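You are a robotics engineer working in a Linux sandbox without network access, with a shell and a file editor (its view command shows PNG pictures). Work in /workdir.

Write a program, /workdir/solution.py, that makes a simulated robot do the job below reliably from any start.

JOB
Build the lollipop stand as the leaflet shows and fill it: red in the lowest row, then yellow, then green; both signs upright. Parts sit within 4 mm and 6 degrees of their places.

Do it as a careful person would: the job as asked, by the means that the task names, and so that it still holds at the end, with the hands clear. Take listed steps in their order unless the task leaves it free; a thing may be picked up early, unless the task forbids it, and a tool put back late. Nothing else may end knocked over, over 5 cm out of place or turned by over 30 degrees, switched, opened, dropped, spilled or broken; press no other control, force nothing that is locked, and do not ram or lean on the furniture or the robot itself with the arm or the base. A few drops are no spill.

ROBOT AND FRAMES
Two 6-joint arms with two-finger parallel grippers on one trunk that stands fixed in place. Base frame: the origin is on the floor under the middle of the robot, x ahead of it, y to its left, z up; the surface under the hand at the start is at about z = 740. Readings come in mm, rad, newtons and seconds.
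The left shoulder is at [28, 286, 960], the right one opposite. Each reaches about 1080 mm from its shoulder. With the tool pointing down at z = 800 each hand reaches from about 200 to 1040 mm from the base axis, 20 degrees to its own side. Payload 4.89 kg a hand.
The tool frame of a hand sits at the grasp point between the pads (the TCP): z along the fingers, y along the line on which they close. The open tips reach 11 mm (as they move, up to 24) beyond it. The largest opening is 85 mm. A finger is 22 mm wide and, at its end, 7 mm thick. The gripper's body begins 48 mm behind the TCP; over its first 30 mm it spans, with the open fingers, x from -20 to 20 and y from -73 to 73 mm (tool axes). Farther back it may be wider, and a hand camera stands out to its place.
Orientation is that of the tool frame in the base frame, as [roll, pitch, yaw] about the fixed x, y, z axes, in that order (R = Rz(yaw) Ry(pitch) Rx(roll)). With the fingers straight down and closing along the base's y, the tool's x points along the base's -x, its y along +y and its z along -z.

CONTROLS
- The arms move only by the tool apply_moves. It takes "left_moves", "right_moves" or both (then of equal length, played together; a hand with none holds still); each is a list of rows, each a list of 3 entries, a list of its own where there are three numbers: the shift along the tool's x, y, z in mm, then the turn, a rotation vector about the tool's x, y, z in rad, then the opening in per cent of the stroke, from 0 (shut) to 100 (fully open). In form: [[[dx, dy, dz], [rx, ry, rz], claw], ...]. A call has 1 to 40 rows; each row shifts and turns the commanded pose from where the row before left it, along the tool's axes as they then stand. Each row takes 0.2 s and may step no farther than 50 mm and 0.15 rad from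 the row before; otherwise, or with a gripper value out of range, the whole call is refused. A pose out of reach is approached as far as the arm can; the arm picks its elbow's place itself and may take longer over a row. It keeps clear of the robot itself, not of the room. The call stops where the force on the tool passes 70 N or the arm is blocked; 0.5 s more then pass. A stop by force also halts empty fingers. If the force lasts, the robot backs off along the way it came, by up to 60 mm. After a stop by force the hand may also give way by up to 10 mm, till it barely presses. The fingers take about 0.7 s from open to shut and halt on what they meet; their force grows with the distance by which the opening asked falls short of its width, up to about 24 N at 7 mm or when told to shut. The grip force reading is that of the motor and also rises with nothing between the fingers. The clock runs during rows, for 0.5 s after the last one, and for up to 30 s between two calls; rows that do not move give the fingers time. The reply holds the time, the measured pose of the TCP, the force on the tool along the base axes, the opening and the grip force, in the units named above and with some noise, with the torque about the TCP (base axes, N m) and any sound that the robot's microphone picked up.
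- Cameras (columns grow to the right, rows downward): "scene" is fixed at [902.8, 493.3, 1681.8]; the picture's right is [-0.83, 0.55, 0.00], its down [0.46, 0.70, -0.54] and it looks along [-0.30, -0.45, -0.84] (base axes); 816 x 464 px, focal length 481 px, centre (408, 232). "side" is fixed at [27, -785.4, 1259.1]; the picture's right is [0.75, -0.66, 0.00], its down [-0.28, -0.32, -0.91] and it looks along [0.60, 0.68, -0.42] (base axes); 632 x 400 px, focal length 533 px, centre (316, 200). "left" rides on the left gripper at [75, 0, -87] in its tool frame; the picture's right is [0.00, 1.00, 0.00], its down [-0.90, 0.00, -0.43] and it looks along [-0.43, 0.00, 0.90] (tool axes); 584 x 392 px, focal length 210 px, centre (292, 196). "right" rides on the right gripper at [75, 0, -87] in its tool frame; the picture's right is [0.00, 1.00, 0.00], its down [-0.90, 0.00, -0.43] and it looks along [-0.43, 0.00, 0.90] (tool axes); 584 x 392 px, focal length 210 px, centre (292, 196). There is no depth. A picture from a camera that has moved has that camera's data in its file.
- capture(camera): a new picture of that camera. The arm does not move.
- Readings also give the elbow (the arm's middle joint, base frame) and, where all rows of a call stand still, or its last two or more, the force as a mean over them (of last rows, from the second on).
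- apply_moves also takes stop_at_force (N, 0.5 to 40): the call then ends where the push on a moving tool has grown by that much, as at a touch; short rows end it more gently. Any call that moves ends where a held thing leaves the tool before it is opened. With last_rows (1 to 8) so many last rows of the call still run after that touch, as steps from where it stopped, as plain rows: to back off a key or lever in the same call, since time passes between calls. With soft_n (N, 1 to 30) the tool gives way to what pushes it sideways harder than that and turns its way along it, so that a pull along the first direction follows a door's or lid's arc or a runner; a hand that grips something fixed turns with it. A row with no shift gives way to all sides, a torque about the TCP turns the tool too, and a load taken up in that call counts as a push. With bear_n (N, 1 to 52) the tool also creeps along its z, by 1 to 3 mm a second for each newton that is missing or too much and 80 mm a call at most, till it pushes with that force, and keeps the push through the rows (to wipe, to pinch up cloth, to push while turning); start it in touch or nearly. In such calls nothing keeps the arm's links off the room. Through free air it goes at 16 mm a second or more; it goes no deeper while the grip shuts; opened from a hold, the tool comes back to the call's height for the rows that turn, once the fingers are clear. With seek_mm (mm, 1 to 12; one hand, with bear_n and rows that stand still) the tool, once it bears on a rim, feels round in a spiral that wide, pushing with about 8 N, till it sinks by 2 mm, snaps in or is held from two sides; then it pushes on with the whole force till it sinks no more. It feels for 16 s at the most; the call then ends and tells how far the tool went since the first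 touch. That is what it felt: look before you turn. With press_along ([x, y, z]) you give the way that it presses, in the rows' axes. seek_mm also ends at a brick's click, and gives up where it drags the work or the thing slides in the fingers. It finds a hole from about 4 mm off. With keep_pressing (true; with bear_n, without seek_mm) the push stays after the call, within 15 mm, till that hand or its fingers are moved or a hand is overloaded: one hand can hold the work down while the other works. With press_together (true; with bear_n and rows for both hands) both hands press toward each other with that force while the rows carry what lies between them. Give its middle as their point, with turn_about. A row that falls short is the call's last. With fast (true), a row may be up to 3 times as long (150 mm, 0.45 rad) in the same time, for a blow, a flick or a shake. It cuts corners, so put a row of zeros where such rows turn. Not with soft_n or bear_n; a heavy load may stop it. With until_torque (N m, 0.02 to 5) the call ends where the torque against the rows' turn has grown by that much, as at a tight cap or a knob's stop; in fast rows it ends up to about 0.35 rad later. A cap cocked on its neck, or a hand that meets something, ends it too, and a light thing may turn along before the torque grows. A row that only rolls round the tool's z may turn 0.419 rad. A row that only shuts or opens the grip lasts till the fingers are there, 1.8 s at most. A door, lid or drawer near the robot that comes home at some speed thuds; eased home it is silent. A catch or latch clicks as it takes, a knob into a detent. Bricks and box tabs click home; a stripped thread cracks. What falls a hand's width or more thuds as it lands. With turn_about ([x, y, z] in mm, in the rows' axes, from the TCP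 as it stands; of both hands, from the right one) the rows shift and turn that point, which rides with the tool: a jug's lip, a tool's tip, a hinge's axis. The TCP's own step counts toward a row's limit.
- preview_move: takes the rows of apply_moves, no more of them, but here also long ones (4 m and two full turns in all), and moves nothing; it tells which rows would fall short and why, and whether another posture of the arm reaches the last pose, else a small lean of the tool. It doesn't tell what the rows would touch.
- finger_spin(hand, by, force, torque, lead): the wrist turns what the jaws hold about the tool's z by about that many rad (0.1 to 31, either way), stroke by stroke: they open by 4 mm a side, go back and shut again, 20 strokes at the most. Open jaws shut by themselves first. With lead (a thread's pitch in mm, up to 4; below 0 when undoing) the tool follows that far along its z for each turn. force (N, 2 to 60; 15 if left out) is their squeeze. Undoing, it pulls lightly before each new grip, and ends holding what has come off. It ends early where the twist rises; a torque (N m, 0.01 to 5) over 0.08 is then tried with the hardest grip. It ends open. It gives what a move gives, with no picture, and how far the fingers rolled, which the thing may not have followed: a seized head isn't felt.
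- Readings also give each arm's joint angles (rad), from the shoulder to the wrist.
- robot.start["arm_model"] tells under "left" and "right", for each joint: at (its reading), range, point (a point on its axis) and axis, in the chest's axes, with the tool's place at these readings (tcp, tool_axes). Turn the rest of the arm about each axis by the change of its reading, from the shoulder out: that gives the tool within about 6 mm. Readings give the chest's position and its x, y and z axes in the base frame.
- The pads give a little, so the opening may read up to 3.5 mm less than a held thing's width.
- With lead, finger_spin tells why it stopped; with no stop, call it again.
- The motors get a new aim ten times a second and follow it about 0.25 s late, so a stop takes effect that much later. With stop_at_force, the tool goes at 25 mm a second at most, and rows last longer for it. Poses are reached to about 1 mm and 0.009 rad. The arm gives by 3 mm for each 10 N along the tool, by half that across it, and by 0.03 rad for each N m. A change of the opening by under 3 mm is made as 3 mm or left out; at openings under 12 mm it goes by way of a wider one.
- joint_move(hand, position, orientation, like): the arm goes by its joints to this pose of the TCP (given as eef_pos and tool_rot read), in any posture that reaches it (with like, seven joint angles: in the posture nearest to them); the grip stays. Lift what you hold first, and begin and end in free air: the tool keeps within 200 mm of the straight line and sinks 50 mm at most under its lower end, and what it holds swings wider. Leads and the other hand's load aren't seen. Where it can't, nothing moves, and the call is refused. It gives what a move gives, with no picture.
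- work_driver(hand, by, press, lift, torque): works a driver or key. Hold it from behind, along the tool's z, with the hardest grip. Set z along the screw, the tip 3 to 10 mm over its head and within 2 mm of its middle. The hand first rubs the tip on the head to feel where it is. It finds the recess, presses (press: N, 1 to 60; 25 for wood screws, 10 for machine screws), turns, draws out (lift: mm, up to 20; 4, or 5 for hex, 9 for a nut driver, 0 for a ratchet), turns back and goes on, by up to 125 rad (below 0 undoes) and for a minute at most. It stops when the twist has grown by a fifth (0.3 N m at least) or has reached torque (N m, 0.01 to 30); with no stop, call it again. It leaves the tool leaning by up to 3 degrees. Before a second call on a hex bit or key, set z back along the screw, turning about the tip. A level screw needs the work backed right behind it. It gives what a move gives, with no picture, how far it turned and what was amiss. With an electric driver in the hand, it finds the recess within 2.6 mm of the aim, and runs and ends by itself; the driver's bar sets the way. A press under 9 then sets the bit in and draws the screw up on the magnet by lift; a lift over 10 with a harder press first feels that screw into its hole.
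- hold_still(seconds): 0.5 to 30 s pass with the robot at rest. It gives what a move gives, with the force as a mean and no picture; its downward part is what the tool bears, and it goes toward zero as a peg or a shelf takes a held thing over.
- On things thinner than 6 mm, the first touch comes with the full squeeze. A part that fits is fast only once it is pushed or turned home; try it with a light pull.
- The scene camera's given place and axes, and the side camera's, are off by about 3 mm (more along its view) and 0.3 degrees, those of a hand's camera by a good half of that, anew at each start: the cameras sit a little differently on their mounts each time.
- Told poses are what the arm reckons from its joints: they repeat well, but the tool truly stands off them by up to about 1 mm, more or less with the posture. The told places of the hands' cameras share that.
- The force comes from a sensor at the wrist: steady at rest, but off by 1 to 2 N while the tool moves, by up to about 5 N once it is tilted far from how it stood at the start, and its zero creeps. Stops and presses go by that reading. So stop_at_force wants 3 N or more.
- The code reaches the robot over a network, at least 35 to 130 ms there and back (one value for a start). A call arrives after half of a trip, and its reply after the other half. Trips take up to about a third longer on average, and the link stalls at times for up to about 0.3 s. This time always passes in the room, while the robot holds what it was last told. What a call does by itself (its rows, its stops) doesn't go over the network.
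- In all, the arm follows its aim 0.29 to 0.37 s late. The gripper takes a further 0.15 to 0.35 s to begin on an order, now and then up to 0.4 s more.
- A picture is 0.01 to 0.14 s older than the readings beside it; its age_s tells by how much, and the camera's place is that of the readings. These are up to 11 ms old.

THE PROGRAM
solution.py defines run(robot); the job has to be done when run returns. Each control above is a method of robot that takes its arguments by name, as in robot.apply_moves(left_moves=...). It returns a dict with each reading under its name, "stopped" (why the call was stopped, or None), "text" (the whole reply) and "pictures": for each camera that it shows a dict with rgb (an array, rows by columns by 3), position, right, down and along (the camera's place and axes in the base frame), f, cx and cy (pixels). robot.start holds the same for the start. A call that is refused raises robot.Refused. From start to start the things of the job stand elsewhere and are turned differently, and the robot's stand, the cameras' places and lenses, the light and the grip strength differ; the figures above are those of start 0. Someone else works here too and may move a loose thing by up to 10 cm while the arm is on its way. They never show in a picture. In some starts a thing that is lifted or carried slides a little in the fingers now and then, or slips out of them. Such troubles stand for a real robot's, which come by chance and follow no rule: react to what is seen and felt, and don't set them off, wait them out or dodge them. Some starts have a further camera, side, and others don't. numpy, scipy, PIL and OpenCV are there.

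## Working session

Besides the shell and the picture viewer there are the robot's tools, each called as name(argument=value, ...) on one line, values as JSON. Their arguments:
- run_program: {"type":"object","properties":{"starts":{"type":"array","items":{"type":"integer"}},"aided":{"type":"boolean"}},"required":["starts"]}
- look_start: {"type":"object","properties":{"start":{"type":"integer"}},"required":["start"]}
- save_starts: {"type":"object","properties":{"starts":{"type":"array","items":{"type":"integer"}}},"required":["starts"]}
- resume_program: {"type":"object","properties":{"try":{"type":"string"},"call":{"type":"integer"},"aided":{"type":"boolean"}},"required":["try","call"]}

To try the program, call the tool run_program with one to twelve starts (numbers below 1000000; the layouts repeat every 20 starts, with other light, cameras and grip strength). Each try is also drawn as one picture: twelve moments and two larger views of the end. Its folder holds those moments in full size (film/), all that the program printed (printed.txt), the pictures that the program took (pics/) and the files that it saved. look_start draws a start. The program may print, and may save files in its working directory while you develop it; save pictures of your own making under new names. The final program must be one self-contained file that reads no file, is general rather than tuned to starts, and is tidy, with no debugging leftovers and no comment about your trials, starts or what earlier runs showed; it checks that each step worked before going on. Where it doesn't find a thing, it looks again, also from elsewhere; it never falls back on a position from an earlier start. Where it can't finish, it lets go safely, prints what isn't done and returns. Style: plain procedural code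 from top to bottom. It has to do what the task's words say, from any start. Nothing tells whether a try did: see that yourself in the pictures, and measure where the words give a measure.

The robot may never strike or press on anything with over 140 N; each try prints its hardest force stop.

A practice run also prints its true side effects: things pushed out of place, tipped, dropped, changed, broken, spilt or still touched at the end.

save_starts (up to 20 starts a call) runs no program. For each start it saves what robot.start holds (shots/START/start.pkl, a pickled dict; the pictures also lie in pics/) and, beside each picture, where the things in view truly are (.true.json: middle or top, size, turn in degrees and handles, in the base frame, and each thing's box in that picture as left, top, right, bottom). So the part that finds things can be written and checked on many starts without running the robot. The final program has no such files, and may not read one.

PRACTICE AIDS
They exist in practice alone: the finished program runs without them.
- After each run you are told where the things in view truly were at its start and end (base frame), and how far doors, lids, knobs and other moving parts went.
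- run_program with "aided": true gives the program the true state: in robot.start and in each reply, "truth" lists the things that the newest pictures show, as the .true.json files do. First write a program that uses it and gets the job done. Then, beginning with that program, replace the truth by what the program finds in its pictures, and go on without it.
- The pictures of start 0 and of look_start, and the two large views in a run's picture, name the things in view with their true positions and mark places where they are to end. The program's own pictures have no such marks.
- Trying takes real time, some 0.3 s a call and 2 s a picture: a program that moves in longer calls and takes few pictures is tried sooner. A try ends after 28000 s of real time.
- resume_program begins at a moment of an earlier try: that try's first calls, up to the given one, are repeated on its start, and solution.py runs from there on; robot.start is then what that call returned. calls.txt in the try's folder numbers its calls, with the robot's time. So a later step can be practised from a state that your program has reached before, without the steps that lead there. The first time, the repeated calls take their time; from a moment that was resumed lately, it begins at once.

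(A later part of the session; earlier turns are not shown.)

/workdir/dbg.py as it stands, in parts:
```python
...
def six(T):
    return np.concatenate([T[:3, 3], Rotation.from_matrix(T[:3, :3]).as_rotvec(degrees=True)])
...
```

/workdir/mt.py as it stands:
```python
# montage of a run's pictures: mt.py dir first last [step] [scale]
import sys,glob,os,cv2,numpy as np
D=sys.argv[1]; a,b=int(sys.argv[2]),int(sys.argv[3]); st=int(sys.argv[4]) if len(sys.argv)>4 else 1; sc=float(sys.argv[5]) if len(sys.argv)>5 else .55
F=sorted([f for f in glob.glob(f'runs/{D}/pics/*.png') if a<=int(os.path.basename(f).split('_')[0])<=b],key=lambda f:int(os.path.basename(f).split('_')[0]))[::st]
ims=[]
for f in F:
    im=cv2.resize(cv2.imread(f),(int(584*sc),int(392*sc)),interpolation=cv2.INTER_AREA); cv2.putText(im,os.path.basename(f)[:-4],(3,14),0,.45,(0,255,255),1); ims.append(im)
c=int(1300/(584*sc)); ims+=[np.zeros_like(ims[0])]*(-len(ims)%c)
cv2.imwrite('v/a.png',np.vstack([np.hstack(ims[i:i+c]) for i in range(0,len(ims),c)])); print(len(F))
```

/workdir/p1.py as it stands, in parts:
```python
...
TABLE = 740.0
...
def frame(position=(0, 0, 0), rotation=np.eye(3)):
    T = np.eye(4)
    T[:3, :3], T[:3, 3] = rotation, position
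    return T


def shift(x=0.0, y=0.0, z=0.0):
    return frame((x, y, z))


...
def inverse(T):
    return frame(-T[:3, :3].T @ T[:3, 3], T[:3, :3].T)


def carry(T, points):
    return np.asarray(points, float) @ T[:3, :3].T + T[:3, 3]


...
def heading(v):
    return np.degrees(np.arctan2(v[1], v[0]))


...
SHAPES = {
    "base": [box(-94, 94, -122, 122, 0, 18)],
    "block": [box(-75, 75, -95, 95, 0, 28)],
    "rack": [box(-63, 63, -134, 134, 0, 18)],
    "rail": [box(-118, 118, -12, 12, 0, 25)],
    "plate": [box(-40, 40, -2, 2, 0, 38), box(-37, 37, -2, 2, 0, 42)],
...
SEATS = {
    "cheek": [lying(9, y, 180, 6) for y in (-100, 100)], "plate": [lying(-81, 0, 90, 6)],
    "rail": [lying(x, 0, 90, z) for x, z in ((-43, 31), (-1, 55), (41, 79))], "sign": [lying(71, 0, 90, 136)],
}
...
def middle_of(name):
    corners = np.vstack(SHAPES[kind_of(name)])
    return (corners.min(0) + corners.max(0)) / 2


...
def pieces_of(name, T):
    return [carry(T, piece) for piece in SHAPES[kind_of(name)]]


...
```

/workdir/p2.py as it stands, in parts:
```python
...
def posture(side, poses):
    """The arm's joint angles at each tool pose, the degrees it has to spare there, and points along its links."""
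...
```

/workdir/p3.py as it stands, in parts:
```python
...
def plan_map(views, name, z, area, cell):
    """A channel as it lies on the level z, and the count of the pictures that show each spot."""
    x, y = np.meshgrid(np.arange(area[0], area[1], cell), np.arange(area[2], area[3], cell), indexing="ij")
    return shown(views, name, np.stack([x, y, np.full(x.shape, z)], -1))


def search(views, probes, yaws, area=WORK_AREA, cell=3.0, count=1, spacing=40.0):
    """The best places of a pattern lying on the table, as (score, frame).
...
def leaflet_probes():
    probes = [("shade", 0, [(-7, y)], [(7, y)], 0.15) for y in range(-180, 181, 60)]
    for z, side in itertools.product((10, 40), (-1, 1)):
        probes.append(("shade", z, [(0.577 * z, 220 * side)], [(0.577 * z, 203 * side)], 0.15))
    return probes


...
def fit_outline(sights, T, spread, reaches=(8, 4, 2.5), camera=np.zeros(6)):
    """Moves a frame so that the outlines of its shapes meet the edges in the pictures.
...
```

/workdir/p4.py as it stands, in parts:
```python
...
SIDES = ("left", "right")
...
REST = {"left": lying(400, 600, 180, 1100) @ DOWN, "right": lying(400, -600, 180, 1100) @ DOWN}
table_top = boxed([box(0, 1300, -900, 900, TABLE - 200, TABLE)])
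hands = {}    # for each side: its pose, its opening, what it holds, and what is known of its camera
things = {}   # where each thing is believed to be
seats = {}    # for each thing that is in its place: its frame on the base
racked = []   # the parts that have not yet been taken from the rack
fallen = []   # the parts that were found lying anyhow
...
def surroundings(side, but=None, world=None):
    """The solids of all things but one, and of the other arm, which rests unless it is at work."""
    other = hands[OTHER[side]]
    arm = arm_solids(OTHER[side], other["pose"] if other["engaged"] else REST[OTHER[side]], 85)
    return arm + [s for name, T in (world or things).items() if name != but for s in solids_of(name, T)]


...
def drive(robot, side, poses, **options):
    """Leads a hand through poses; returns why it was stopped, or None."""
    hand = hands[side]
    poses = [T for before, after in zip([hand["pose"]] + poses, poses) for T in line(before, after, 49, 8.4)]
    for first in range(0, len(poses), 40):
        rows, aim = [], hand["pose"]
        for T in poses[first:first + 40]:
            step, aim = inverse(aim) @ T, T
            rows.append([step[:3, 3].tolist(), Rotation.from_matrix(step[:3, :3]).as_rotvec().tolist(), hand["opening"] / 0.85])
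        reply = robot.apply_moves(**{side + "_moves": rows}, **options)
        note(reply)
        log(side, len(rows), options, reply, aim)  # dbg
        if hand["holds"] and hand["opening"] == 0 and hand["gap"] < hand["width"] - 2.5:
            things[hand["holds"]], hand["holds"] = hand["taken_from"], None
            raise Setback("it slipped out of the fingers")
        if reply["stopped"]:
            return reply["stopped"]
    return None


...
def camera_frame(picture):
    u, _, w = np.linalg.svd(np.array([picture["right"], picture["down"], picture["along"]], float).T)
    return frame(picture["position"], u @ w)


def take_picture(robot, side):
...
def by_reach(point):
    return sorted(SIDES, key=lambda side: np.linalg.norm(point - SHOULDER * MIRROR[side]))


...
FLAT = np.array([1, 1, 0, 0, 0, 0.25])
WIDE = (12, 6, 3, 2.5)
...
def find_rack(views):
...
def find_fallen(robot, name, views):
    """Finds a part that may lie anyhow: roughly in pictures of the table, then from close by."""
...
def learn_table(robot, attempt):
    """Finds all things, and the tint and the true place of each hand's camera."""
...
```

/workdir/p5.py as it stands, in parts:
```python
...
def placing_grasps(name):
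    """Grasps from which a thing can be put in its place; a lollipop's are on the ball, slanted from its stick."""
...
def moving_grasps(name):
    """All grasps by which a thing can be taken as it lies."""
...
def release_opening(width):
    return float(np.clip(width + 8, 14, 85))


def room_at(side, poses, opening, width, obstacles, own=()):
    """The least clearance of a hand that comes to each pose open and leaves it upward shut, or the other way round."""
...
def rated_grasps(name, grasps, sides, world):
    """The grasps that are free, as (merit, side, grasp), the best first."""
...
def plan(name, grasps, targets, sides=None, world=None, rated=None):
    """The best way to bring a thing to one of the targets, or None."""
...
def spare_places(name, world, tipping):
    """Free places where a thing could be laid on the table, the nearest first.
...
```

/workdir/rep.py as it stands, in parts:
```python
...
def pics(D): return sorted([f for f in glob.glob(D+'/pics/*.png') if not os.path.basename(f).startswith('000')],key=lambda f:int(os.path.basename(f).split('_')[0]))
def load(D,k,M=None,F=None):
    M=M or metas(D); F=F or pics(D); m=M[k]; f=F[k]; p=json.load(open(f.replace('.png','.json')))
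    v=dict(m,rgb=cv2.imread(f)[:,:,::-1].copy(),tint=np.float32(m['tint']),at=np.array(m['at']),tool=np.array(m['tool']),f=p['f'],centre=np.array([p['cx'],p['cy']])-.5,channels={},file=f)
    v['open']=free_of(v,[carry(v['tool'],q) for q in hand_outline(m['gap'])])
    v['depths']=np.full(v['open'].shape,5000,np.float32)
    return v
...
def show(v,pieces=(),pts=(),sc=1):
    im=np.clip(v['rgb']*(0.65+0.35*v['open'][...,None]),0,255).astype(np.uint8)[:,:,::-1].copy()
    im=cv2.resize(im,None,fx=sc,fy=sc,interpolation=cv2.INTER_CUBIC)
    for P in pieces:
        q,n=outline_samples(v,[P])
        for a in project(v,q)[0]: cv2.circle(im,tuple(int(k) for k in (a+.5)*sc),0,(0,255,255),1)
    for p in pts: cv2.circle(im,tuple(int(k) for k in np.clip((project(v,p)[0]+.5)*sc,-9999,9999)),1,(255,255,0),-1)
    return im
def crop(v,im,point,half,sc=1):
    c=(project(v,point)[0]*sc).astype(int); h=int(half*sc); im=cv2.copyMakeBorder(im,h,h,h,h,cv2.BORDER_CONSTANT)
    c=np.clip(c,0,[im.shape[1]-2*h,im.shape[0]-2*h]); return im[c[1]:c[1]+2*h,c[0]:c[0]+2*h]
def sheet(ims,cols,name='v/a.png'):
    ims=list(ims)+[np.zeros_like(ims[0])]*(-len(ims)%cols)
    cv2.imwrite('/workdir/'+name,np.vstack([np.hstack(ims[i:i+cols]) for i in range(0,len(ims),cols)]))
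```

View /workdir/v/a.png

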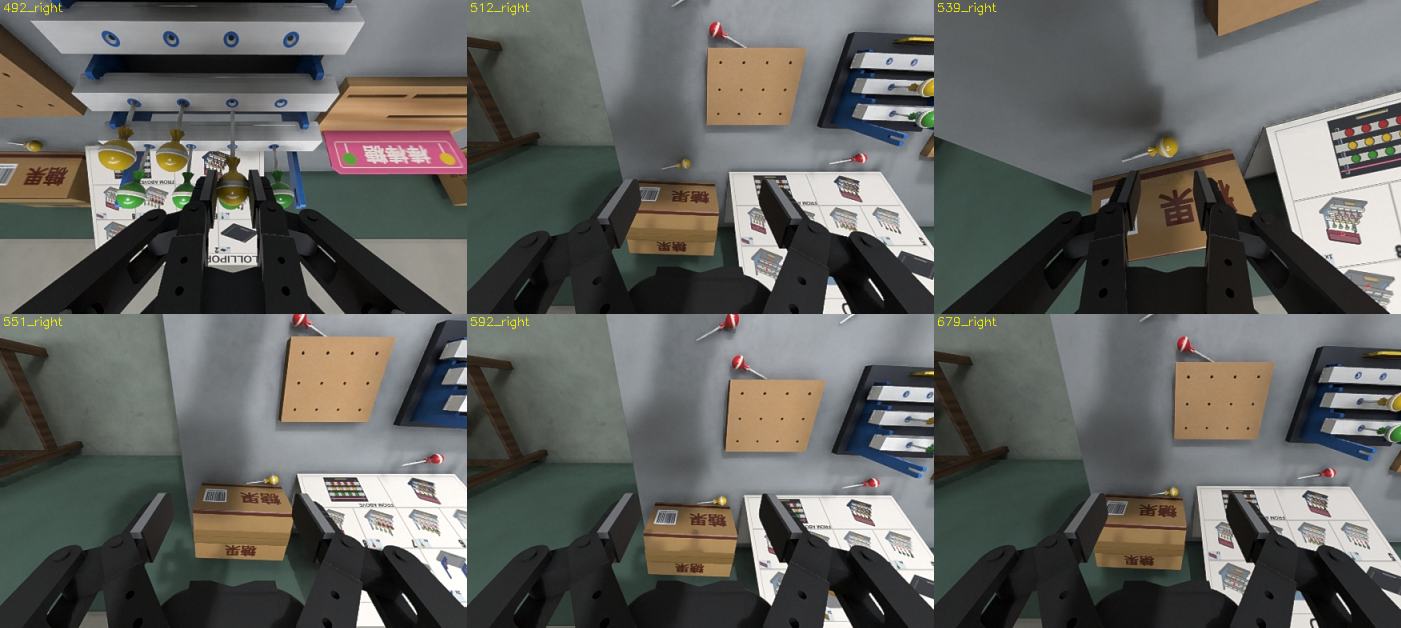

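```bash
cd /workdir && ls runs/056_start232/pics/*.png | sed 's/.*\///;s/.png//;s/_right/r/;s/_left/l/' | sort -n | head -120 | tr '\n' ' '; python mt.py 056_start232 130 420 3 .55
```

```text
000_scene 000_side 000l 000r 003l 006l 010r 012r 016r 019r 022r 024r 027r 029r 036l 038l 041l 043l 046l 049l 051l 054l 056l 059l 063l 074l 087l 089l 092l 095l 098l 100l 103l 106l 108l 111l 113l 128l 130l 136r 139r 142r 145r 151l 154l 157l 168l 170l 174r 176r 178r 182r 187l 189l 192l 203l 205l 209r 211r 214r 216r 222l 224l 226l 228l 238l 240l 245r 247r 249r 252r 256l 258l 261l 263l 269r 271r 273r 275r 286l 288l 292r 294r 296r 300r 305l 307l 310l 312l 318r 320r 322r 324r 336l 338l 342r 345r 348r 350r 356l 358l 360l 362l 372l 374l 378r 381r 383r 386r 392l 395l 397l 399l 408l 410l 414r 416r 418r 420r 425l 27
```

View /workdir/v/a.png

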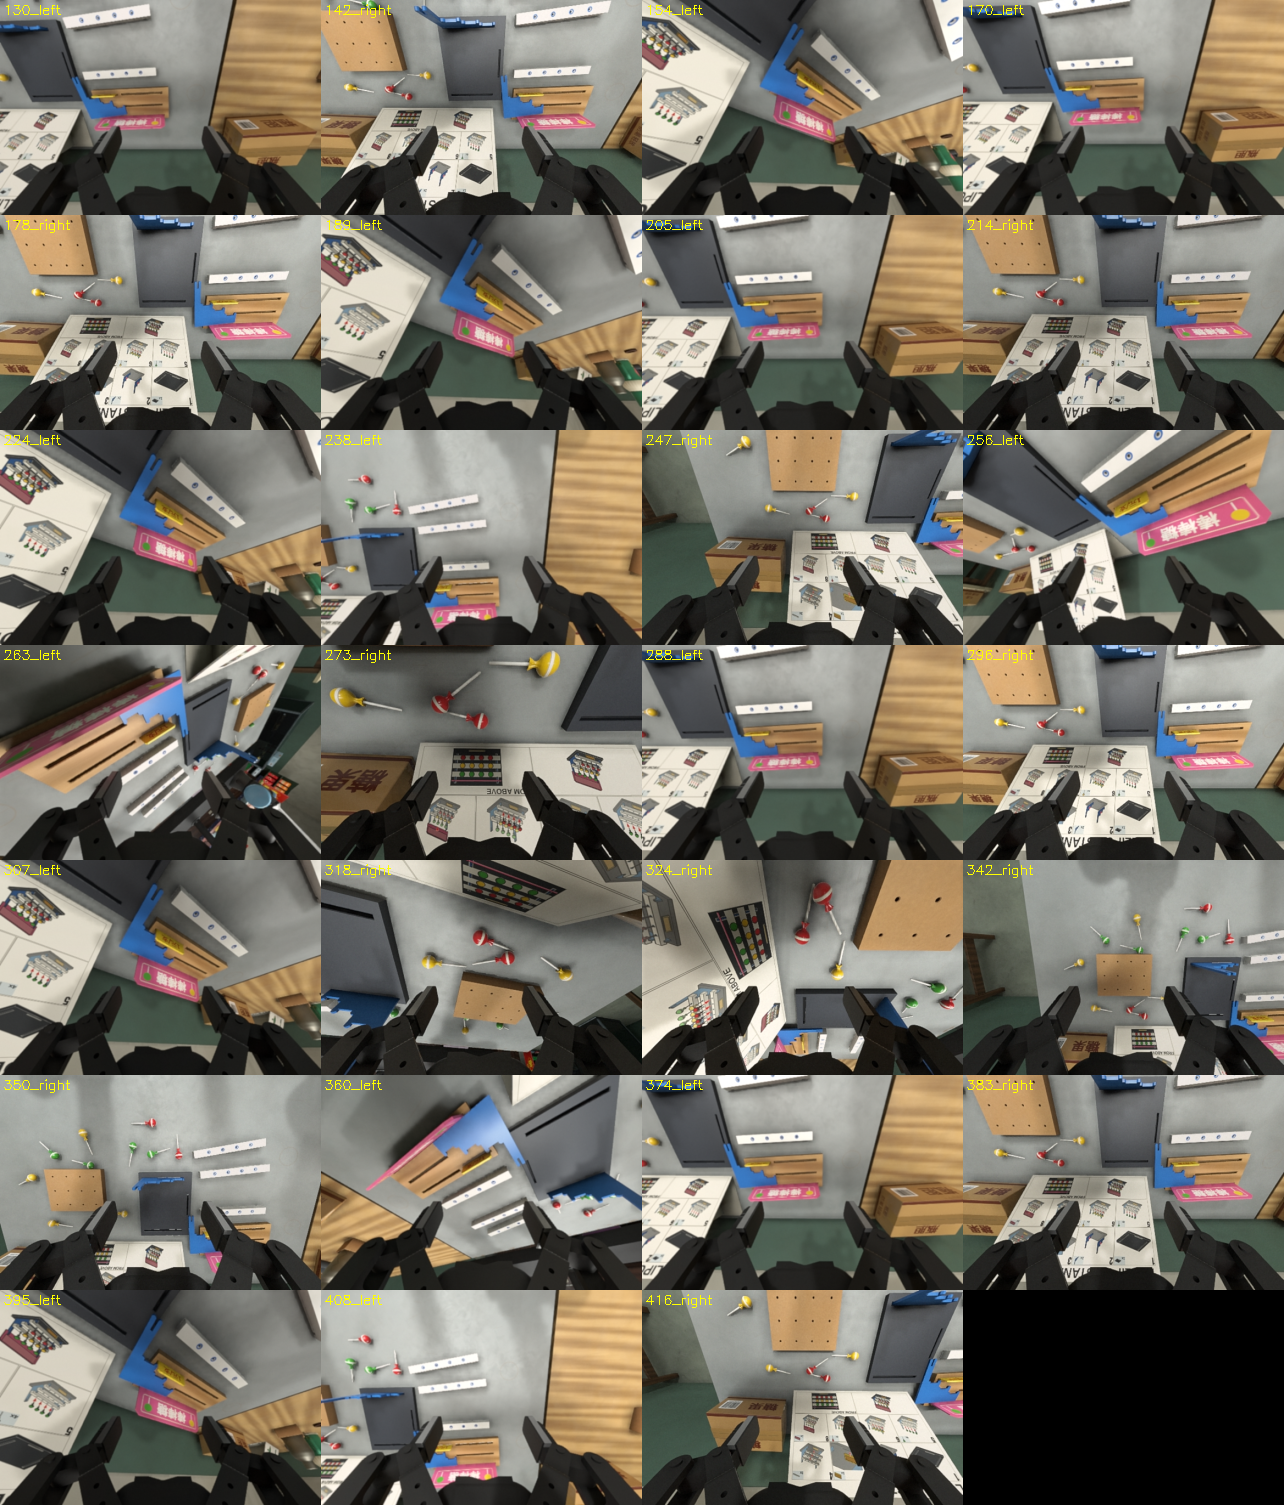

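```bash
cd /workdir && cat res.py exl2.py; cat dbg.py; cat runs/056_start232/pics/130_left.json; sed -n 95,175p runs/056_start232/calls.txt | tr '\n' ';' | sed 's/apply_moves/m/g;s/ s / /g'
```

```text
# ---- practice harness: takes up the program's state from an earlier run
def restore(robot, D, k):
    import glob,os
    M=[json.loads(l) for l in open('/workdir/runs/'+D+'/meta.jsonl')]; m=M[k]
    for side in SIDES: hands[side]={"opening":85.0,"holds":None,"width":0.0,"engaged":False}
    things.update({a:np.array(b) for a,b in m['things'].items()})
    seats.update({a:inverse(things['base'])@things[a] for a in m['seats']})
    racked[:]=[n for n in IN_RACK if n not in seats]
    table_top[:]=boxed([box(0,1300,things['block'][1,3]-331,900,TABLE-200,TABLE)])
    F=sorted([f for f in glob.glob('/workdir/runs/'+D+'/pics/*.json') if not os.path.basename(f).startswith('000')],key=lambda f:int(os.path.basename(f).split('_')[0]))
    for side in SIDES:
        j=max(i for i,x in enumerate(M) if x['side']==side); told=camera_frame(json.load(open(F[j])))
        hands[side].update(tint=np.float32(M[j]['tint']),correction=inverse(told)@np.array(M[j]['at']),mount=inverse(np.array(M[j]['tool']))@told)
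    note(robot.hold_still(seconds=0.5)); LAST['n']=m['n']+1
    return m

# ---- practice harness: resumes before the lodged lollipop
import sys
def run(robot):
    D=min({'043_start37': 106.1, '043_start77': 104.6, '041_start17': 125.7, '042_start57': 126.5}.items(),key=lambda e:abs(e[1]-robot.start['time']))[0]
    M=[json.loads(l) for l in open('/workdir/runs/'+D+'/meta.jsonl')]
    k=next(i for i,m in enumerate(M) if m['who'].startswith('last_look'))
    restore(robot,D,k); LOG(D)
    try: persist(robot, "freeing the lollipops", None, pull_from_block)
    except Setback as t: print('not done',t)
    for side in SIDES: go(robot, side, REST[side], 85)

import json
LAST={}; META=[]
def LOG(*a):
    with open('log.txt','a') as f: print(*a,file=f)
np.set_printoptions(precision=1, suppress=True, linewidth=200)
def six(T):
    return np.concatenate([T[:3, 3], Rotation.from_matrix(T[:3, :3]).as_rotvec(degrees=True)])
def log(side, n, options, reply, aim):
    h = hands[side]; LAST['r']=reply; LAST['n']=LAST.get('n',0)+1
    o={k:v for k,v in options.items() if k!='press_along'}
    LOG(f"   .{LAST['n']} {side[0]} t{reply['time']:.0f} n{n} {o or ''} at{h['pose'][:3,3]} err{six(inverse(aim) @ h['pose'])} F{reply[side + '_wrist_force']} gap{h['gap']}",
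          reply['stopped'] or '', [l for l in reply['text'].split('\n') if 'sound' in l.lower() or 'seek' in l.lower()] or '')
def truths(reply=None):
    t=(reply or LAST['r']).get('truth') or []
    return t['things'] if isinstance(t,dict) else t
def snap(view, reply):
    import sys
    LAST['n']=LAST.get('n',0)+1; LAST['p']=reply
    f=sys._getframe(2); who=f.f_code.co_name+'<'+f.f_back.f_code.co_name
    h=hands[view['side']]
    LOG(f"   #{LAST['n']} picture {len(META)} {who}")
    META.append(dict(n=LAST['n'],side=view['side'],who=who,at=view['at'].tolist(),tool=view['tool'].tolist(),gap=h['gap'],tint=h['tint'].tolist(),holds=h['holds'],
        things={k:v.round(4).tolist() for k,v in things.items()},seats=list(seats),truth=[{a:x[a] for a in('name','centre','yaw','tilt')} for x in truths(reply)]))
    with open('meta.jsonl','a') as g: g.write(json.dumps(META[-1])+'\n')
TRUE={'cheek':('stepped cheek',80),'plate':('price plate',21),'rail':('white rail',12.5),'sign':('pink sign',47.5),'red':('strawberry lollipop',29),'yellow':('lemon lollipop',29),'base':('stand base',9),'green':('x',0)}
def off(name,T):
    n,z=TRUE[kind_of(name)]; E=T@shift(z=z); c=[t for t in truths(LAST['p']) if t['name']==n]
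    if not c: return ''
    x=min(c,key=lambda x:np.linalg.norm(x['centre']-E[:3,3]))
    return f"truth{carry(inverse(E),x['centre'])}t{x['tilt']}"
{"position": [634.7, 305.8, 1147.2], "right": [0.0026, 1.0, -0.0047], "down": [0.9047, -0.0004, 0.4261], "along": [0.426, -0.0054, -0.9047], "f": 210.3, "cx": 292.0, "cy": 196.0, "age_s": 0.035}95 203.7 m;96 206.3 m;97 207.8 m;98 209.9 m;99 212.5 m;100 213.8 m;101 215.8 m;102 219.1 m;103 220.0 m;104 222.0 m;105 222.0 capture;106 223.7 m;107 223.8 capture;108 226.5 m;109 227.4 m;110 230.5 m;111 232.3 m;112 232.4 capture;113 234.1 m;114 235.0 m;115 235.1 capture;116 238.2 m;117 240.0 m;118 240.1 capture;119 241.8 m;120 242.7 m;121 242.8 capture;122 248.6 m;123 249.5 m;124 254.0 m;125 255.8 m;126 255.9 capture;127 258.6 m;128 259.9 m;129 259.9 capture;130 265.5 m;131 265.6 capture;132 286.3 m;133 291.3 m;134 294.7 m;135 298.2 m;136 300.2 m;137 302.9 m;138 303.8 m;139 305.4 m;140 305.4 capture;141 307.1 m;142 307.2 capture;143 310.1 m;144 311.0 m;145 313.9 m;146 313.9 capture;147 315.7 m;148 315.7 capture;149 317.9 m;150 317.9 capture;151 319.9 m;152 321.7 m;153 321.8 capture;154 327.3 m;155 328.3 m;156 331.8 m;157 332.7 m;158 332.8 capture;159 335.5 m;160 335.6 capture;161 341.9 m;162 342.0 capture;163 362.6 m;164 367.5 m;165 370.8 m;166 375.0 m;167 376.9 m;168 379.7 m;169 380.6 m;170 382.1 m;171 382.1 capture;172 383.9 m;173 383.9 capture;174 386.9 m;175 387.8 m;
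```

```bash
cd /workdir && cat > fake.py <<'EOF'
# offline: rebuilds the program's state after learn_table from an earlier try's pictures
exec(open('/workdir/rep.py').read())
def snap(*a): pass
def log(*a): pass
def off(*a): return ''
def picture(f):
    p=json.load(open(f.replace('.png','.json'))); p['rgb']=cv2.imread(f)[:,:,::-1].copy(); return p
def number(f): return int(os.path.basename(f).split('_')[0])
def seen(D,n):
    f=glob.glob(f'{D}/pics/{n:03d}_*.png')[0]; side='left' if 'left' in f else 'right'
    class R:
        def capture(s,camera): return {'pictures':{side:picture(f)}}
    return take_picture(R(),side)
def learn(D):
    if os.path.exists(D.replace('runs/','st/')+'.pkl'): return load_state(D)
    F=pics(D)
    class R:
        def capture(s,camera):
            f=F.pop(0); assert camera in f,(camera,f); return {'pictures':{camera:picture(f)}}
    g=globals(); real=g['drive']
    def drive(robot,side,poses,**o): hands[side]['pose']=poses[-1]; hands[side]['gap']=hands[side]['opening']
    g['drive']=drive
    for side in SIDES:
        told=camera_frame(json.load(open(f'{D}/pics/000_{side}.json')))
        mount=frame((75,0,-87),np.array([[0,1,0],[-.9,0,-.43],[-.43,0,.9]]).T); u,_,w=np.linalg.svd(mount[:3,:3]); mount[:3,:3]=u@w
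        hands[side]={"opening":85.0,"holds":None,"engaged":False,"width":0.0,"gap":85.0,"mount":mount,"pose":told@inverse(mount)}
    learn_table(R(),0); g['drive']=real
    for side in SIDES: hands[side]['pose']=REST[side]
    os.makedirs('st',exist_ok=True); pickle.dump((hands,things,list(racked),list(table_top)),open(D.replace('runs/','st/')+'.pkl','wb'))
def load_state(D):
    h,t,r,tt=pickle.load(open(D.replace('runs/','st/')+'.pkl','rb'))
    hands.update(h); things.clear(); things.update(t); racked[:]=r; table_top[:]=tt; seats.clear(); fallen.clear()
def seat(name,S):
    seats[name]=S; things[name]=things['base']@S
    if name in racked: racked.remove(name)
EOF
cat > t11.py <<'EOF'
exec(open('fake.py').read())
D='runs/056_start232'; L=LOG
LOG=lambda *a:None
learn(D); LOG=L
seat('cheek 1',SEATS['cheek'][0]); racked.remove('cheek 2')
views=[seen(D,n) for n in (128,130,136,139,142,145)]
find_rack(views)
close=[seen(D,n) for n in (151,154,157)]
def look(*a): 
    global close; c=close; close=[]; return c
find_fallen(None,'cheek 2',views)
print(things['cheek 2'].round(2), six(things['base']))
pickle.dump(things,open('st/t232.pkl','wb'))
name='cheek 2'
for nm,gr in (('placing',placing_grasps(name)),('moving',moving_grasps(name))):
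    r=rated_grasps(name,gr,SIDES,things); print(nm,len(gr),len(r),[(round(a,1),b,g[3],(things[name]@g[1])[:3,2].round(2).tolist(),g[1][:3,3].round(0).tolist()) for a,b,g in r[:5]])
vs=[seen(D,n) for n in (130,142,151,154,157,263)]
sheet([crop(v,show(v,pieces_of(name,things[name])+pieces_of('sign',things['sign'])+pieces_of('plate',things['plate']),sc=2),carry(things[name],middle_of(name)),105,2) for v in vs],3)
EOF
python t11.py
```

```text
rack 0.73 [808. 196. 740.   0.   0.   3.]
hunt cheek 2 817 [853.1 103.  762.7 -64.4 -76.7  74.3]
hunt cheek 2 1424 [852.3 103.1 764.4 -66.9 -76.8  74.4] [-0.01, -1.0, -0.04] 
fit cheek 2 0.97 [852.9 104.5 762.6 -64.2 -75.3  75.8] 
[[ -0.1  -0.   -1.  852.9]
 [  1.    0.   -0.1 104.5]
 [  0.   -1.    0.  762.6]
 [  0.    0.    0.    1. ]] [670.7 -78.1 740.    0.    0.  -88.9]
placing 227 8 [(np.float64(-3.8), 'left', 20, [0.33, 0.06, -0.94], [-62.0, -26.0, 123.0]), (np.float64(-3.8), 'left', 20, [0.33, 0.06, -0.94], [-62.0, -26.0, 123.0]), (np.float64(-4.3), 'right', 20, [0.33, 0.06, -0.94], [-62.0, -26.0, 123.0]), (np.float64(-4.3), 'right', 20, [0.33, 0.06, -0.94], [-62.0, -26.0, 123.0]), (np.float64(-4.4), 'left', 20, [0.51, 0.08, -0.85], [-62.0, -26.0, 129.0])]
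moving 205 12 [(np.float64(-3.1), 'left', 20, [-0.01, 0.0, -1.0], [-62.0, -24.0, 114.0]), (np.float64(-3.1), 'left', 20, [-0.01, 0.0, -1.0], [-62.0, -24.0, 114.0]), (np.float64(-3.6), 'right', 20, [-0.01, 0.0, -1.0], [-62.0, -24.0, 114.0]), (np.float64(-3.6), 'right', 20, [-0.01, 0.0, -1.0], [-62.0, -24.0, 114.0]), (np.float64(-3.8), 'left', 20, [-0.35, -0.05, -0.94], [-62.0, -26.0, 127.0])]
```

View /workdir/v/a.png

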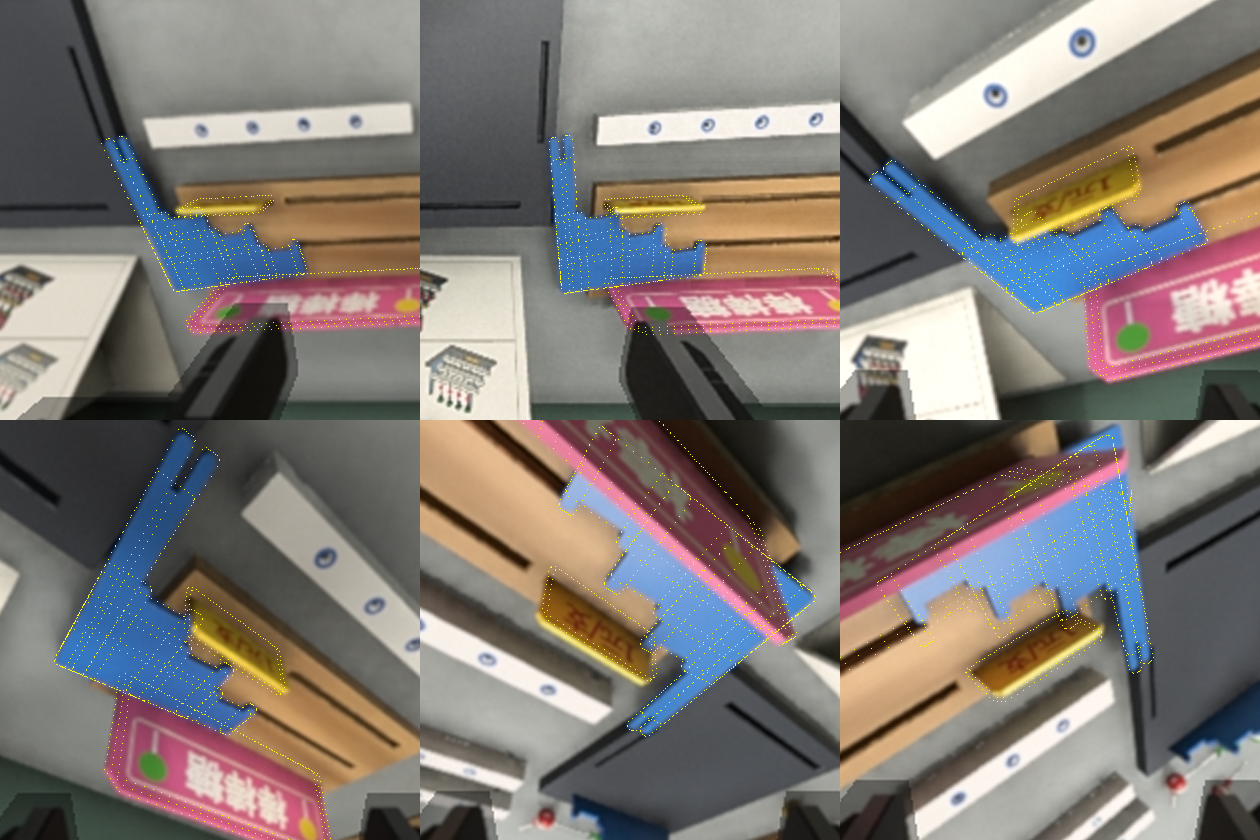

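```bash
cd /workdir && cat > t12.py <<'EOF'
exec(open('fake.py').read())
D='runs/056_start232'; learn(D); seat('cheek 1',SEATS['cheek'][0]); things.update(pickle.load(open('st/t232.pkl','rb')))
name='cheek 2'; fallen.append(name)
tg=[things['base']@SEATS['cheek'][1]]
print(tg[0][:3,3], things['cheek 1'][:3,3])
for merit,side,(_,G,op,w) in rated_grasps(name,placing_grasps(name),SIDES,things):
    obs=surroundings(side,name); e=tg[0]@G
    print(side,(e[:3,2]).round(2).tolist(),e[:3,3],'room',room_at(side,[e],release_opening(w),w,obs),'spare',posture(side,e[None])[1])
rated=rated_grasps(name,moving_grasps(name),by_reach(things[name][:3,3]),things)
P=spare_places(name,things,False); print(len(P))
t=time.time()
for place in P[:60]:
    later=plan(name,placing_grasps(name),tg,world={**things,name:place})
    way=plan(name,None,[shift(z=1)@place],rated=rated[:20])
    print(place[:2,3],round(heading(place[:3,2])),round(place[2,1]),later and round(later['merit'],1),way and round(way['merit'],1))
print(time.time()-t)
EOF
python t12.py | head -50
```

```text
[770.9 -85.2 746. ] [570.9 -89.1 746. ]
left [-0.94, -0.02, -0.34] [ 798.4 -146.7  869.1] room [-99.] spare [-7.]
left [-0.94, -0.02, -0.34] [ 798.4 -146.7  869.1] room [-99.] spare [-7.]
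right [-0.94, -0.02, -0.34] [ 798.4 -146.7  869.1] room [-99.] spare [-7.]
right [-0.94, -0.02, -0.34] [ 798.4 -146.7  869.1] room [-99.] spare [-7.]
left [-0.85, -0.02, -0.53] [ 798.2 -146.7  874.7] room [-99.] spare [-7.]
left [-0.85, -0.02, -0.53] [ 798.2 -146.7  874.7] room [-99.] spare [-7.]
left [-0.71, -0.01, -0.71] [ 796.7 -146.7  880.6] room [-99.] spare [-7.]
left [-0.71, -0.01, -0.71] [ 796.7 -146.7  880.6] room [-99.] spare [-7.]
35
[620.  434.2] -120 1 -3.5 None
[529.3 404.9] -150 1 None None
[660.  444.9] -90 1 -2.2 None
[489.3 404.9] -150 1 None None
[609.3 404.9] -150 1 None None
[500.  434.2] -120 1 -2.2 None
[569.3 404.9] -150 1 None None
[540.  434.2] -120 1 -2.2 None
[510.7 404.9] -30 -1 None -3.1
[580.  434.2] -120 1 -3.5 None
[550.7 404.9] -30 -1 None -3.1
[390.7 364.9] -30 -1 None -3.1
[460.  394.2] -120 1 -2.2 None
[350.7 404.9] -30 -1 None -3.1
[500.  394.2] -120 1 -2.2 None
[470.7 404.9] -30 -1 None -3.1
[390.7 404.9] -30 -1 None -3.1
[460.  444.9] -90 1 -3.5 None
[380.  364.9] 0 -1 None -3.1
[540.  444.9] -90 -1 None -3.1
[460.  434.2] -60 -1 None -3.1
[430.7 404.9] -30 -1 None -3.1
[460.  434.2] -120 1 None None
[500.  434.2] -60 -1 None -3.1
[350.7 364.9] -30 -1 None -3.1
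[420.  404.9] -90 1 -2.2 None
[340.  324.9] 0 -1 None -3.1
[420.  444.9] -90 1 -2.2 None
[380.  434.2] -60 -1 None -3.1
[340.  364.9] 0 -1 None -3.1
[ 340.  -595.1] 0 1 None None
[ 350.7 -635.1] 30 1 None None
[ 460.  -664.4] 120 -1 None -3.6
[ 420.  -635.1] 90 -1 None None
[ 420.  -675.1] 90 -1 None -3.6
4.546280384063721
```

```bash
cd /workdir && cat > t13.py <<'EOF'
exec(open('fake.py').read())
LOG=lambda *a:None
Ds=sorted(glob.glob('runs/052_*')+glob.glob('runs/053_*'),key=lambda d:int(d[-3:]))
ims=[]
for D in Ds:
    try: learn(D)
    except (Setback,AssertionError) as e: print(D,'skip',e); continue
    F=[f for f in pics(D)[:6] if 'right' in f]; V=[seen(D,number(f)) for f in F]
    L=things['leaflet']; v=V[1]
    # front plane rectification and top rectification
    im=show(v,pieces_of('leaflet',L)[:3],sc=1)
    im=crop(v,im,carry(L,(40,-320,40)),100); cv2.putText(im,D[-3:],(3,14),0,.5,(0,255,255),1); ims.append(cv2.resize(im,None,fx=1.25,fy=1.25))
    print(D[-3:],six(L)[[0,1,5]],(things['block'][:2,3]-L[:2,3]).round(0))
sheet(ims,5)
EOF
time python t13.py
```

```text
Still running in the background as job /tmp/bash_jobs.1000/00d0b8a39e39 (pid 17234).
```

View /workdir/v/a.png

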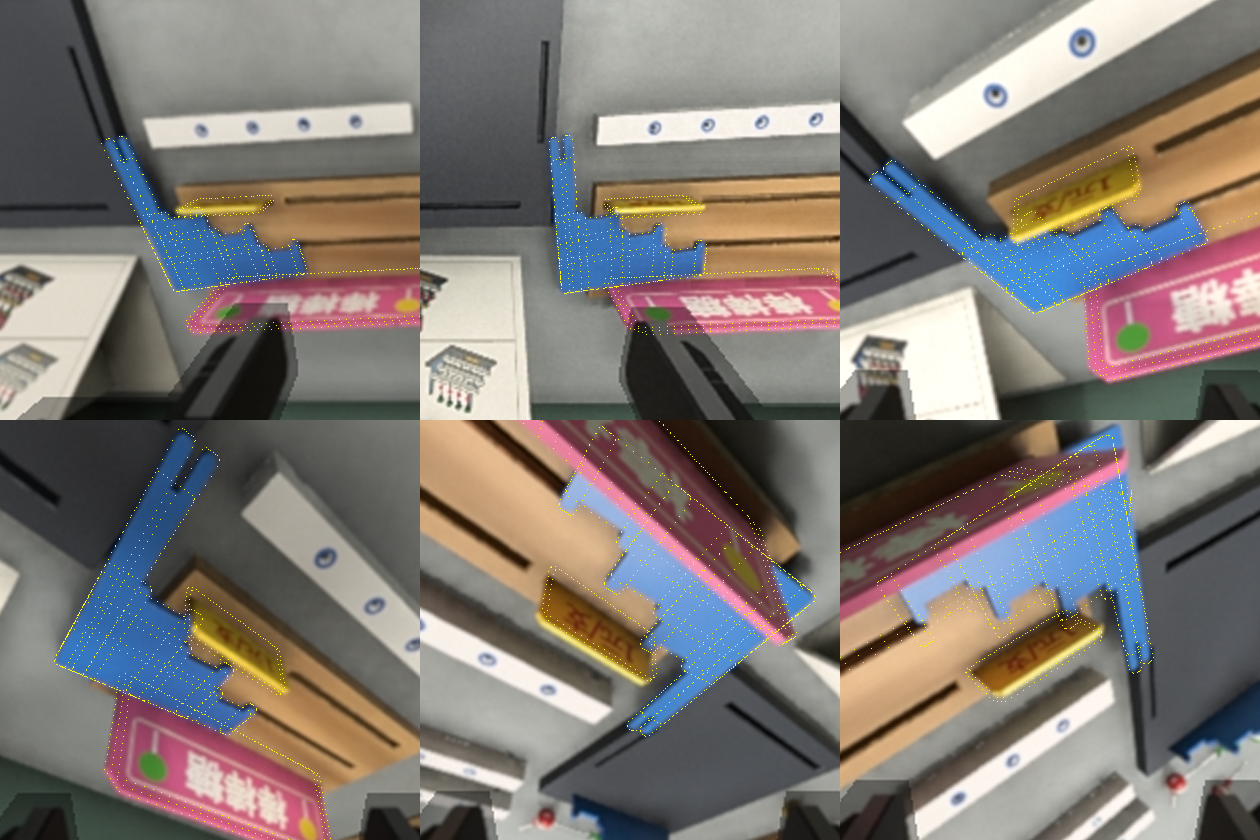

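```bash
cd /workdir; ls -la st; cat /tmp/bash_jobs.1000/00d0b8a39e39/stdout /tmp/bash_jobs.1000/00d0b8a39e39/stderr; ps aux --sort=-%cpu | head -4 | cut -c1-200
```

```text
total 148
drwxr-xr-x  2 agent agent 4096 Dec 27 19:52 .
drwxr-xr-x 10 agent agent 4096 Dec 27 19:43 ..
-rw-r--r--  1 agent agent 5446 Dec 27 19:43 052_start200.pkl
-rw-r--r--  1 agent agent 5446 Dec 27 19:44 052_start201.pkl
-rw-r--r--  1 agent agent 5446 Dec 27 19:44 052_start202.pkl
-rw-r--r--  1 agent agent 5446 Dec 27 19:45 052_start203.pkl
-rw-r--r--  1 agent agent 5446 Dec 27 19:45 052_start204.pkl
-rw-r--r--  1 agent agent 5446 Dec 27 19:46 052_start205.pkl
-rw-r--r--  1 agent agent 5446 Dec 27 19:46 052_start206.pkl
-rw-r--r--  1 agent agent 5446 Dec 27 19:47 052_start207.pkl
-rw-r--r--  1 agent agent 5446 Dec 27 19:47 052_start208.pkl
-rw-r--r--  1 agent agent 5446 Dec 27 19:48 053_start210.pkl
-rw-r--r--  1 agent agent 5446 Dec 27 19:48 053_start211.pkl
-rw-r--r--  1 agent agent 5446 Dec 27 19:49 053_start212.pkl
-rw-r--r--  1 agent agent 5446 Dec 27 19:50 053_start213.pkl
-rw-r--r--  1 agent agent 5446 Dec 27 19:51 053_start214.pkl
-rw-r--r--  1 agent agent 5446 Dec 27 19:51 053_start215.pkl
-rw-r--r--  1 agent agent 5446 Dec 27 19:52 053_start216.pkl
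-rw-r--r--  1 agent agent 5446 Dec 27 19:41 056_start232.pkl
-rw-r--r--  1 agent agent 4012 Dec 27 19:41 t232.pkl
USER       PID %CPU %MEM    VSZ   RSS TTY      STAT START   TIME COMMAND
root         1  0.5  0.3  66780 14960 ?        S<Ll 04:57   4:51 /process_api --firecracker-init --addr 0.0.0.0:2024 --max-ws-buffer-size 32768 --block-local-connections --log-vsock-port 5002 --contro
```

```bash
cat /tmp/bash_jobs.1000/00d0b8a39e39/stdout
```

```text
200 [ 884. -108.    0.] [-220. -188.]
201 [824. -64.   0.] [-210. -181.]
202 [928.  24.   0.] [-216. -219.]
203 [824. -16.   0.] [-211. -180.]
204 [988. -80.   0.] [-226. -165.]
205 [ 824. -116.    0.] [-210. -179.]
206 [ 880. -216.    0.] [-216. -179.]
207 [ 884. -188.    0.] [-221. -158.]
208 [ 824. -164.    0.] [-211. -181.]
runs/053_start209 skip the rack is not to be seen
210 [ 824. -172.    0.] [-211. -173.]
211 [876. -64.   0.] [-213. -182.]
212 [ 828. -224.    0.] [-215. -172.]
213 [ 828. -124.    0.] [-215. -170.]
214 [ 828. -104.    0.] [-215. -191.]
215 [ 828. -208.    0.] [-216. -186.]
216 [ 824. -116.    0.] [-211. -179.]
217 [824. -88.   0.] [-211. -207.]
218 [ 828. -136.    0.] [-215. -209.]
219 [828. -24.   0.] [-216. -170.]
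```

View /workdir/v/a.png

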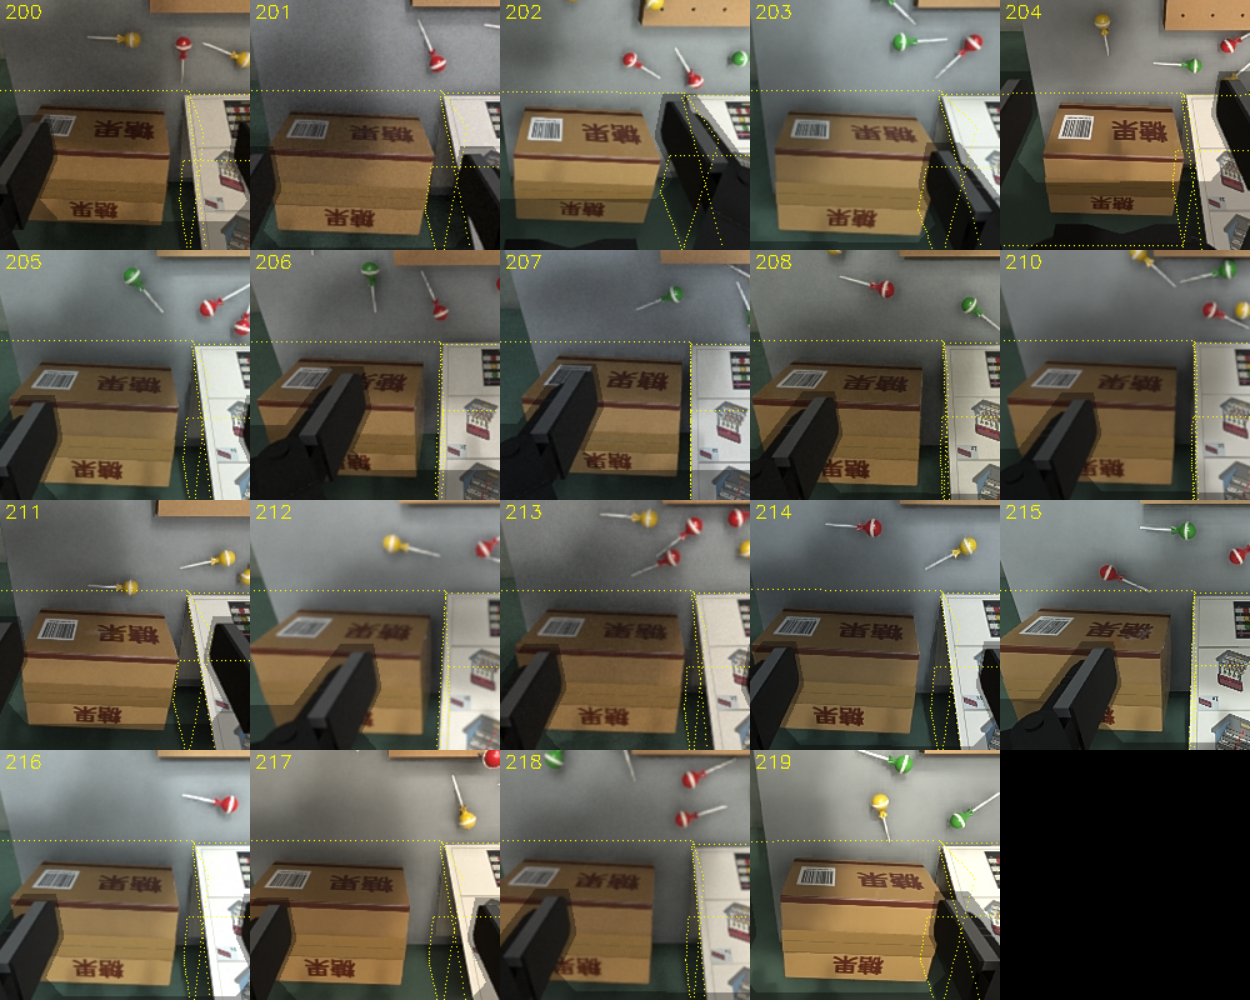

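```bash
cd /workdir && cat > t14.py <<'EOF'
exec(open('fake.py').read())
LOG=lambda *a:None
for f in sorted(glob.glob('st/05[23]*.pkl')):
    D='runs/'+f[3:-4]; learn(D)
    V=[seen(D,number(f)) for f in pics(D)[:14]]
    L=things['leaflet']
    s,L2=search(V,leaflet_probes(),(0,),np.repeat(L[:2,3],2)+[-20,20,-20,20],1)[0]
    def edge(name,area):
        m,sn=plan_map(V,name,TABLE,area,1.0)
        st=np.median((m[4:]-m[:-4])*(sn[4:]==sn[:-4]),axis=1); return area[0]+2+np.argmax(np.convolve(st,np.ones(3),'same')),round(float(st.max()))
    a=edge('light',np.repeat(L[:2,3],2)+[-30,30,-200,200]); b=edge('wood',np.repeat(L[:2,3],2)+[0,70,-400,-290])
    bx=things['block'][0,3]
    print(D[-3:],round(L[0,3]-bx),round(L2[0,3]-bx),round(L2[1,3]-L[1,3]),round(s,2),'foot',round(a[0]-bx),a[1],'carton',round(b[0]-bx),b[1], b[0]-a[0])
EOF
time python t14.py
```

```text
200 220 215 -20 0.09 foot 221 42 carton 247 11 26.0
201 210 211 -20 0.09 foot 216 60 carton 251 13 35.0
202 216 214 -20 0.09 foot 220 70 carton 250 21 30.0
203 211 210 -20 0.09 foot 214 33 carton 248 18 34.0
204 226 217 5 0.09 foot 223 78 carton 246 19 23.0
205 210 210 -20 0.09 foot 216 74 carton 249 15 33.0
206 216 211 -20 0.09 foot 216 64 carton 249 15 33.0
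207 221 219 9 0.09 foot 224 40 carton 246 13 22.0
208 211 211 -20 0.09 foot 217 70 carton 250 13 33.0
217 211 208 -20 0.09 foot 214 71 carton 249 13 35.0
210 211 208 6 0.09 foot 223 15 carton 246 11 23.0
211 213 211 -4 0.09 foot 217 79 carton 248 15 31.0
212 215 212 -20 0.09 foot 218 54 carton 249 15 31.0
213 215 210 -18 0.09 foot 216 42 carton 248 12 32.0
214 215 212 -20 0.09 foot 218 74 carton 249 14 31.0
215 216 216 -20 0.09 foot 224 46 carton 248 18 24.0
216 211 212 -20 0.09 foot 217 73 carton 249 14 32.0
218 215 215 -20 0.09 foot 219 39 carton 248 16 29.0
219 216 215 2 0.09 foot 221 71 carton 247 19 26.0
real	0m3.469s
user	0m3.474s
sys	0m0.157s
```

```bash
cd /workdir && grep -n '"leaflet"' p*.py | cut -c1-210; cat > t14.py <<'EOF'
exec(open('fake.py').read())
LOG=lambda *a:None
for f in sorted(glob.glob('st/05[23]*.pkl')):
    D='runs/'+f[3:-4]; learn(D)
    V=[seen(D,number(f)) for f in pics(D)[:14]]
    L=things['leaflet']
    T,share,_=fit_outline([(v,SHAPES['leaflet'][:1],'white') for v in V],L,8*FLAT,WIDE)
    print(D[-3:],(six(T)[[0,1,5]]-[*things['block'][:2,3],0]).round(1),round(share,2),six(inverse(L)@T)[[0,1,5]])
EOF
time python t14.py
```

```text
p1.py:100:    "leaflet": [carry(turn("y", 30), box(0, 6, -212, 212, 0, 308)), box(150, 260, -212, 212, 0, 268),
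p4.py:170:    return [piece for name, T in things.items() if name not in (*names, "base", "leaflet") for piece in pieces_of(name, T)]
p4.py:221:    hiding = [piece for other, at in things.items() if other not in (name, "base", "rack", "leaflet") for piece in pieces_of(other, at)
p4.py:311:    alike = [piece for other, T in things.items() if other != name and kind_of(other) in (kind, PAINT.get(kind), "leaflet") for piece in pieces_of(other, T)]
p4.py:356:    pictured = [s for name in ("leaflet", "sign") if name in things for s in solids_of(name, things[name])]
p4.py:385:    for name, *pattern in (("leaflet", leaflet_probes(), range(-9, 10, 3), BACK_AREA, 4), ("base", base_probes(), range(0, 180, 3))):
p5.py:186:    spots = itertools.product(np.arange(420, things["leaflet"][0, 3] - 90, 40), np.arange(things["block"][1, 3] - 200, 400, 40))
p5.py:312:    x, y, yaw = np.meshgrid(np.arange(max(275, things["block"][0, 3] - 440), things["leaflet"][0, 3] + 150, 25), edge + np.arange(-8, 1150, 25),
p5.py:574:    obstacles = table_top + boxed(others("block") + pieces_of("leaflet", things["leaflet"]))
200 [216.6 178.9   1.2] 0.63 [-3.7 -9.2  1.2]
201 [218.5 180.9   0.1] 0.6 [8.4 0.4 0.1]
202 [220.2 220.3  -0.4] 0.72 [ 4.2  1.2 -0.4]
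203 [210.1 181.1   0.1] 0.56 [-1.2  1.   0.1]
204 [221.8 169.9   0.3] 0.77 [-4.5  4.8  0.3]
205 [215.7 183.2   0. ] 0.71 [5.3 3.8 0. ]
206 [216.3 181.6   0.1] 0.73 [0.3 3.  0.1]
207 [224.6 159.8  -0.1] 0.64 [ 3.7  1.4 -0.1]
208 [215.2 181.6   0.1] 0.74 [4.7 0.4 0.1]
217 [214.7 210.2   0.7] 0.78 [3.9 3.1 0.7]
210 [210.7 171.1  -1. ] 0.62 [-0.5 -2.3 -1. ]
211 [214.9 181.4  -0.2] 0.72 [ 1.6 -1.  -0.2]
212 [217.  175.   -0.4] 0.72 [ 2.4  2.6 -0.4]
213 [215.5 171.4   1. ] 0.76 [1.  1.5 1. ]
214 [216.6 190.3  -0.3] 0.75 [ 1.9 -0.8 -0.3]
215 [221.3 184.7   0.2] 0.82 [ 5.7 -1.1  0.2]
216 [216.3 183.5  -0. ] 0.66 [ 5.6  4.5 -0. ]
218 [222.7 206.7   0.6] 0.83 [ 7.7 -1.8  0.6]
219 [222.1 170.7  -0.5] 0.68 [ 5.9  0.6 -0.5]
real	0m4.266s
user	0m4.309s
sys	0m0.132s
```

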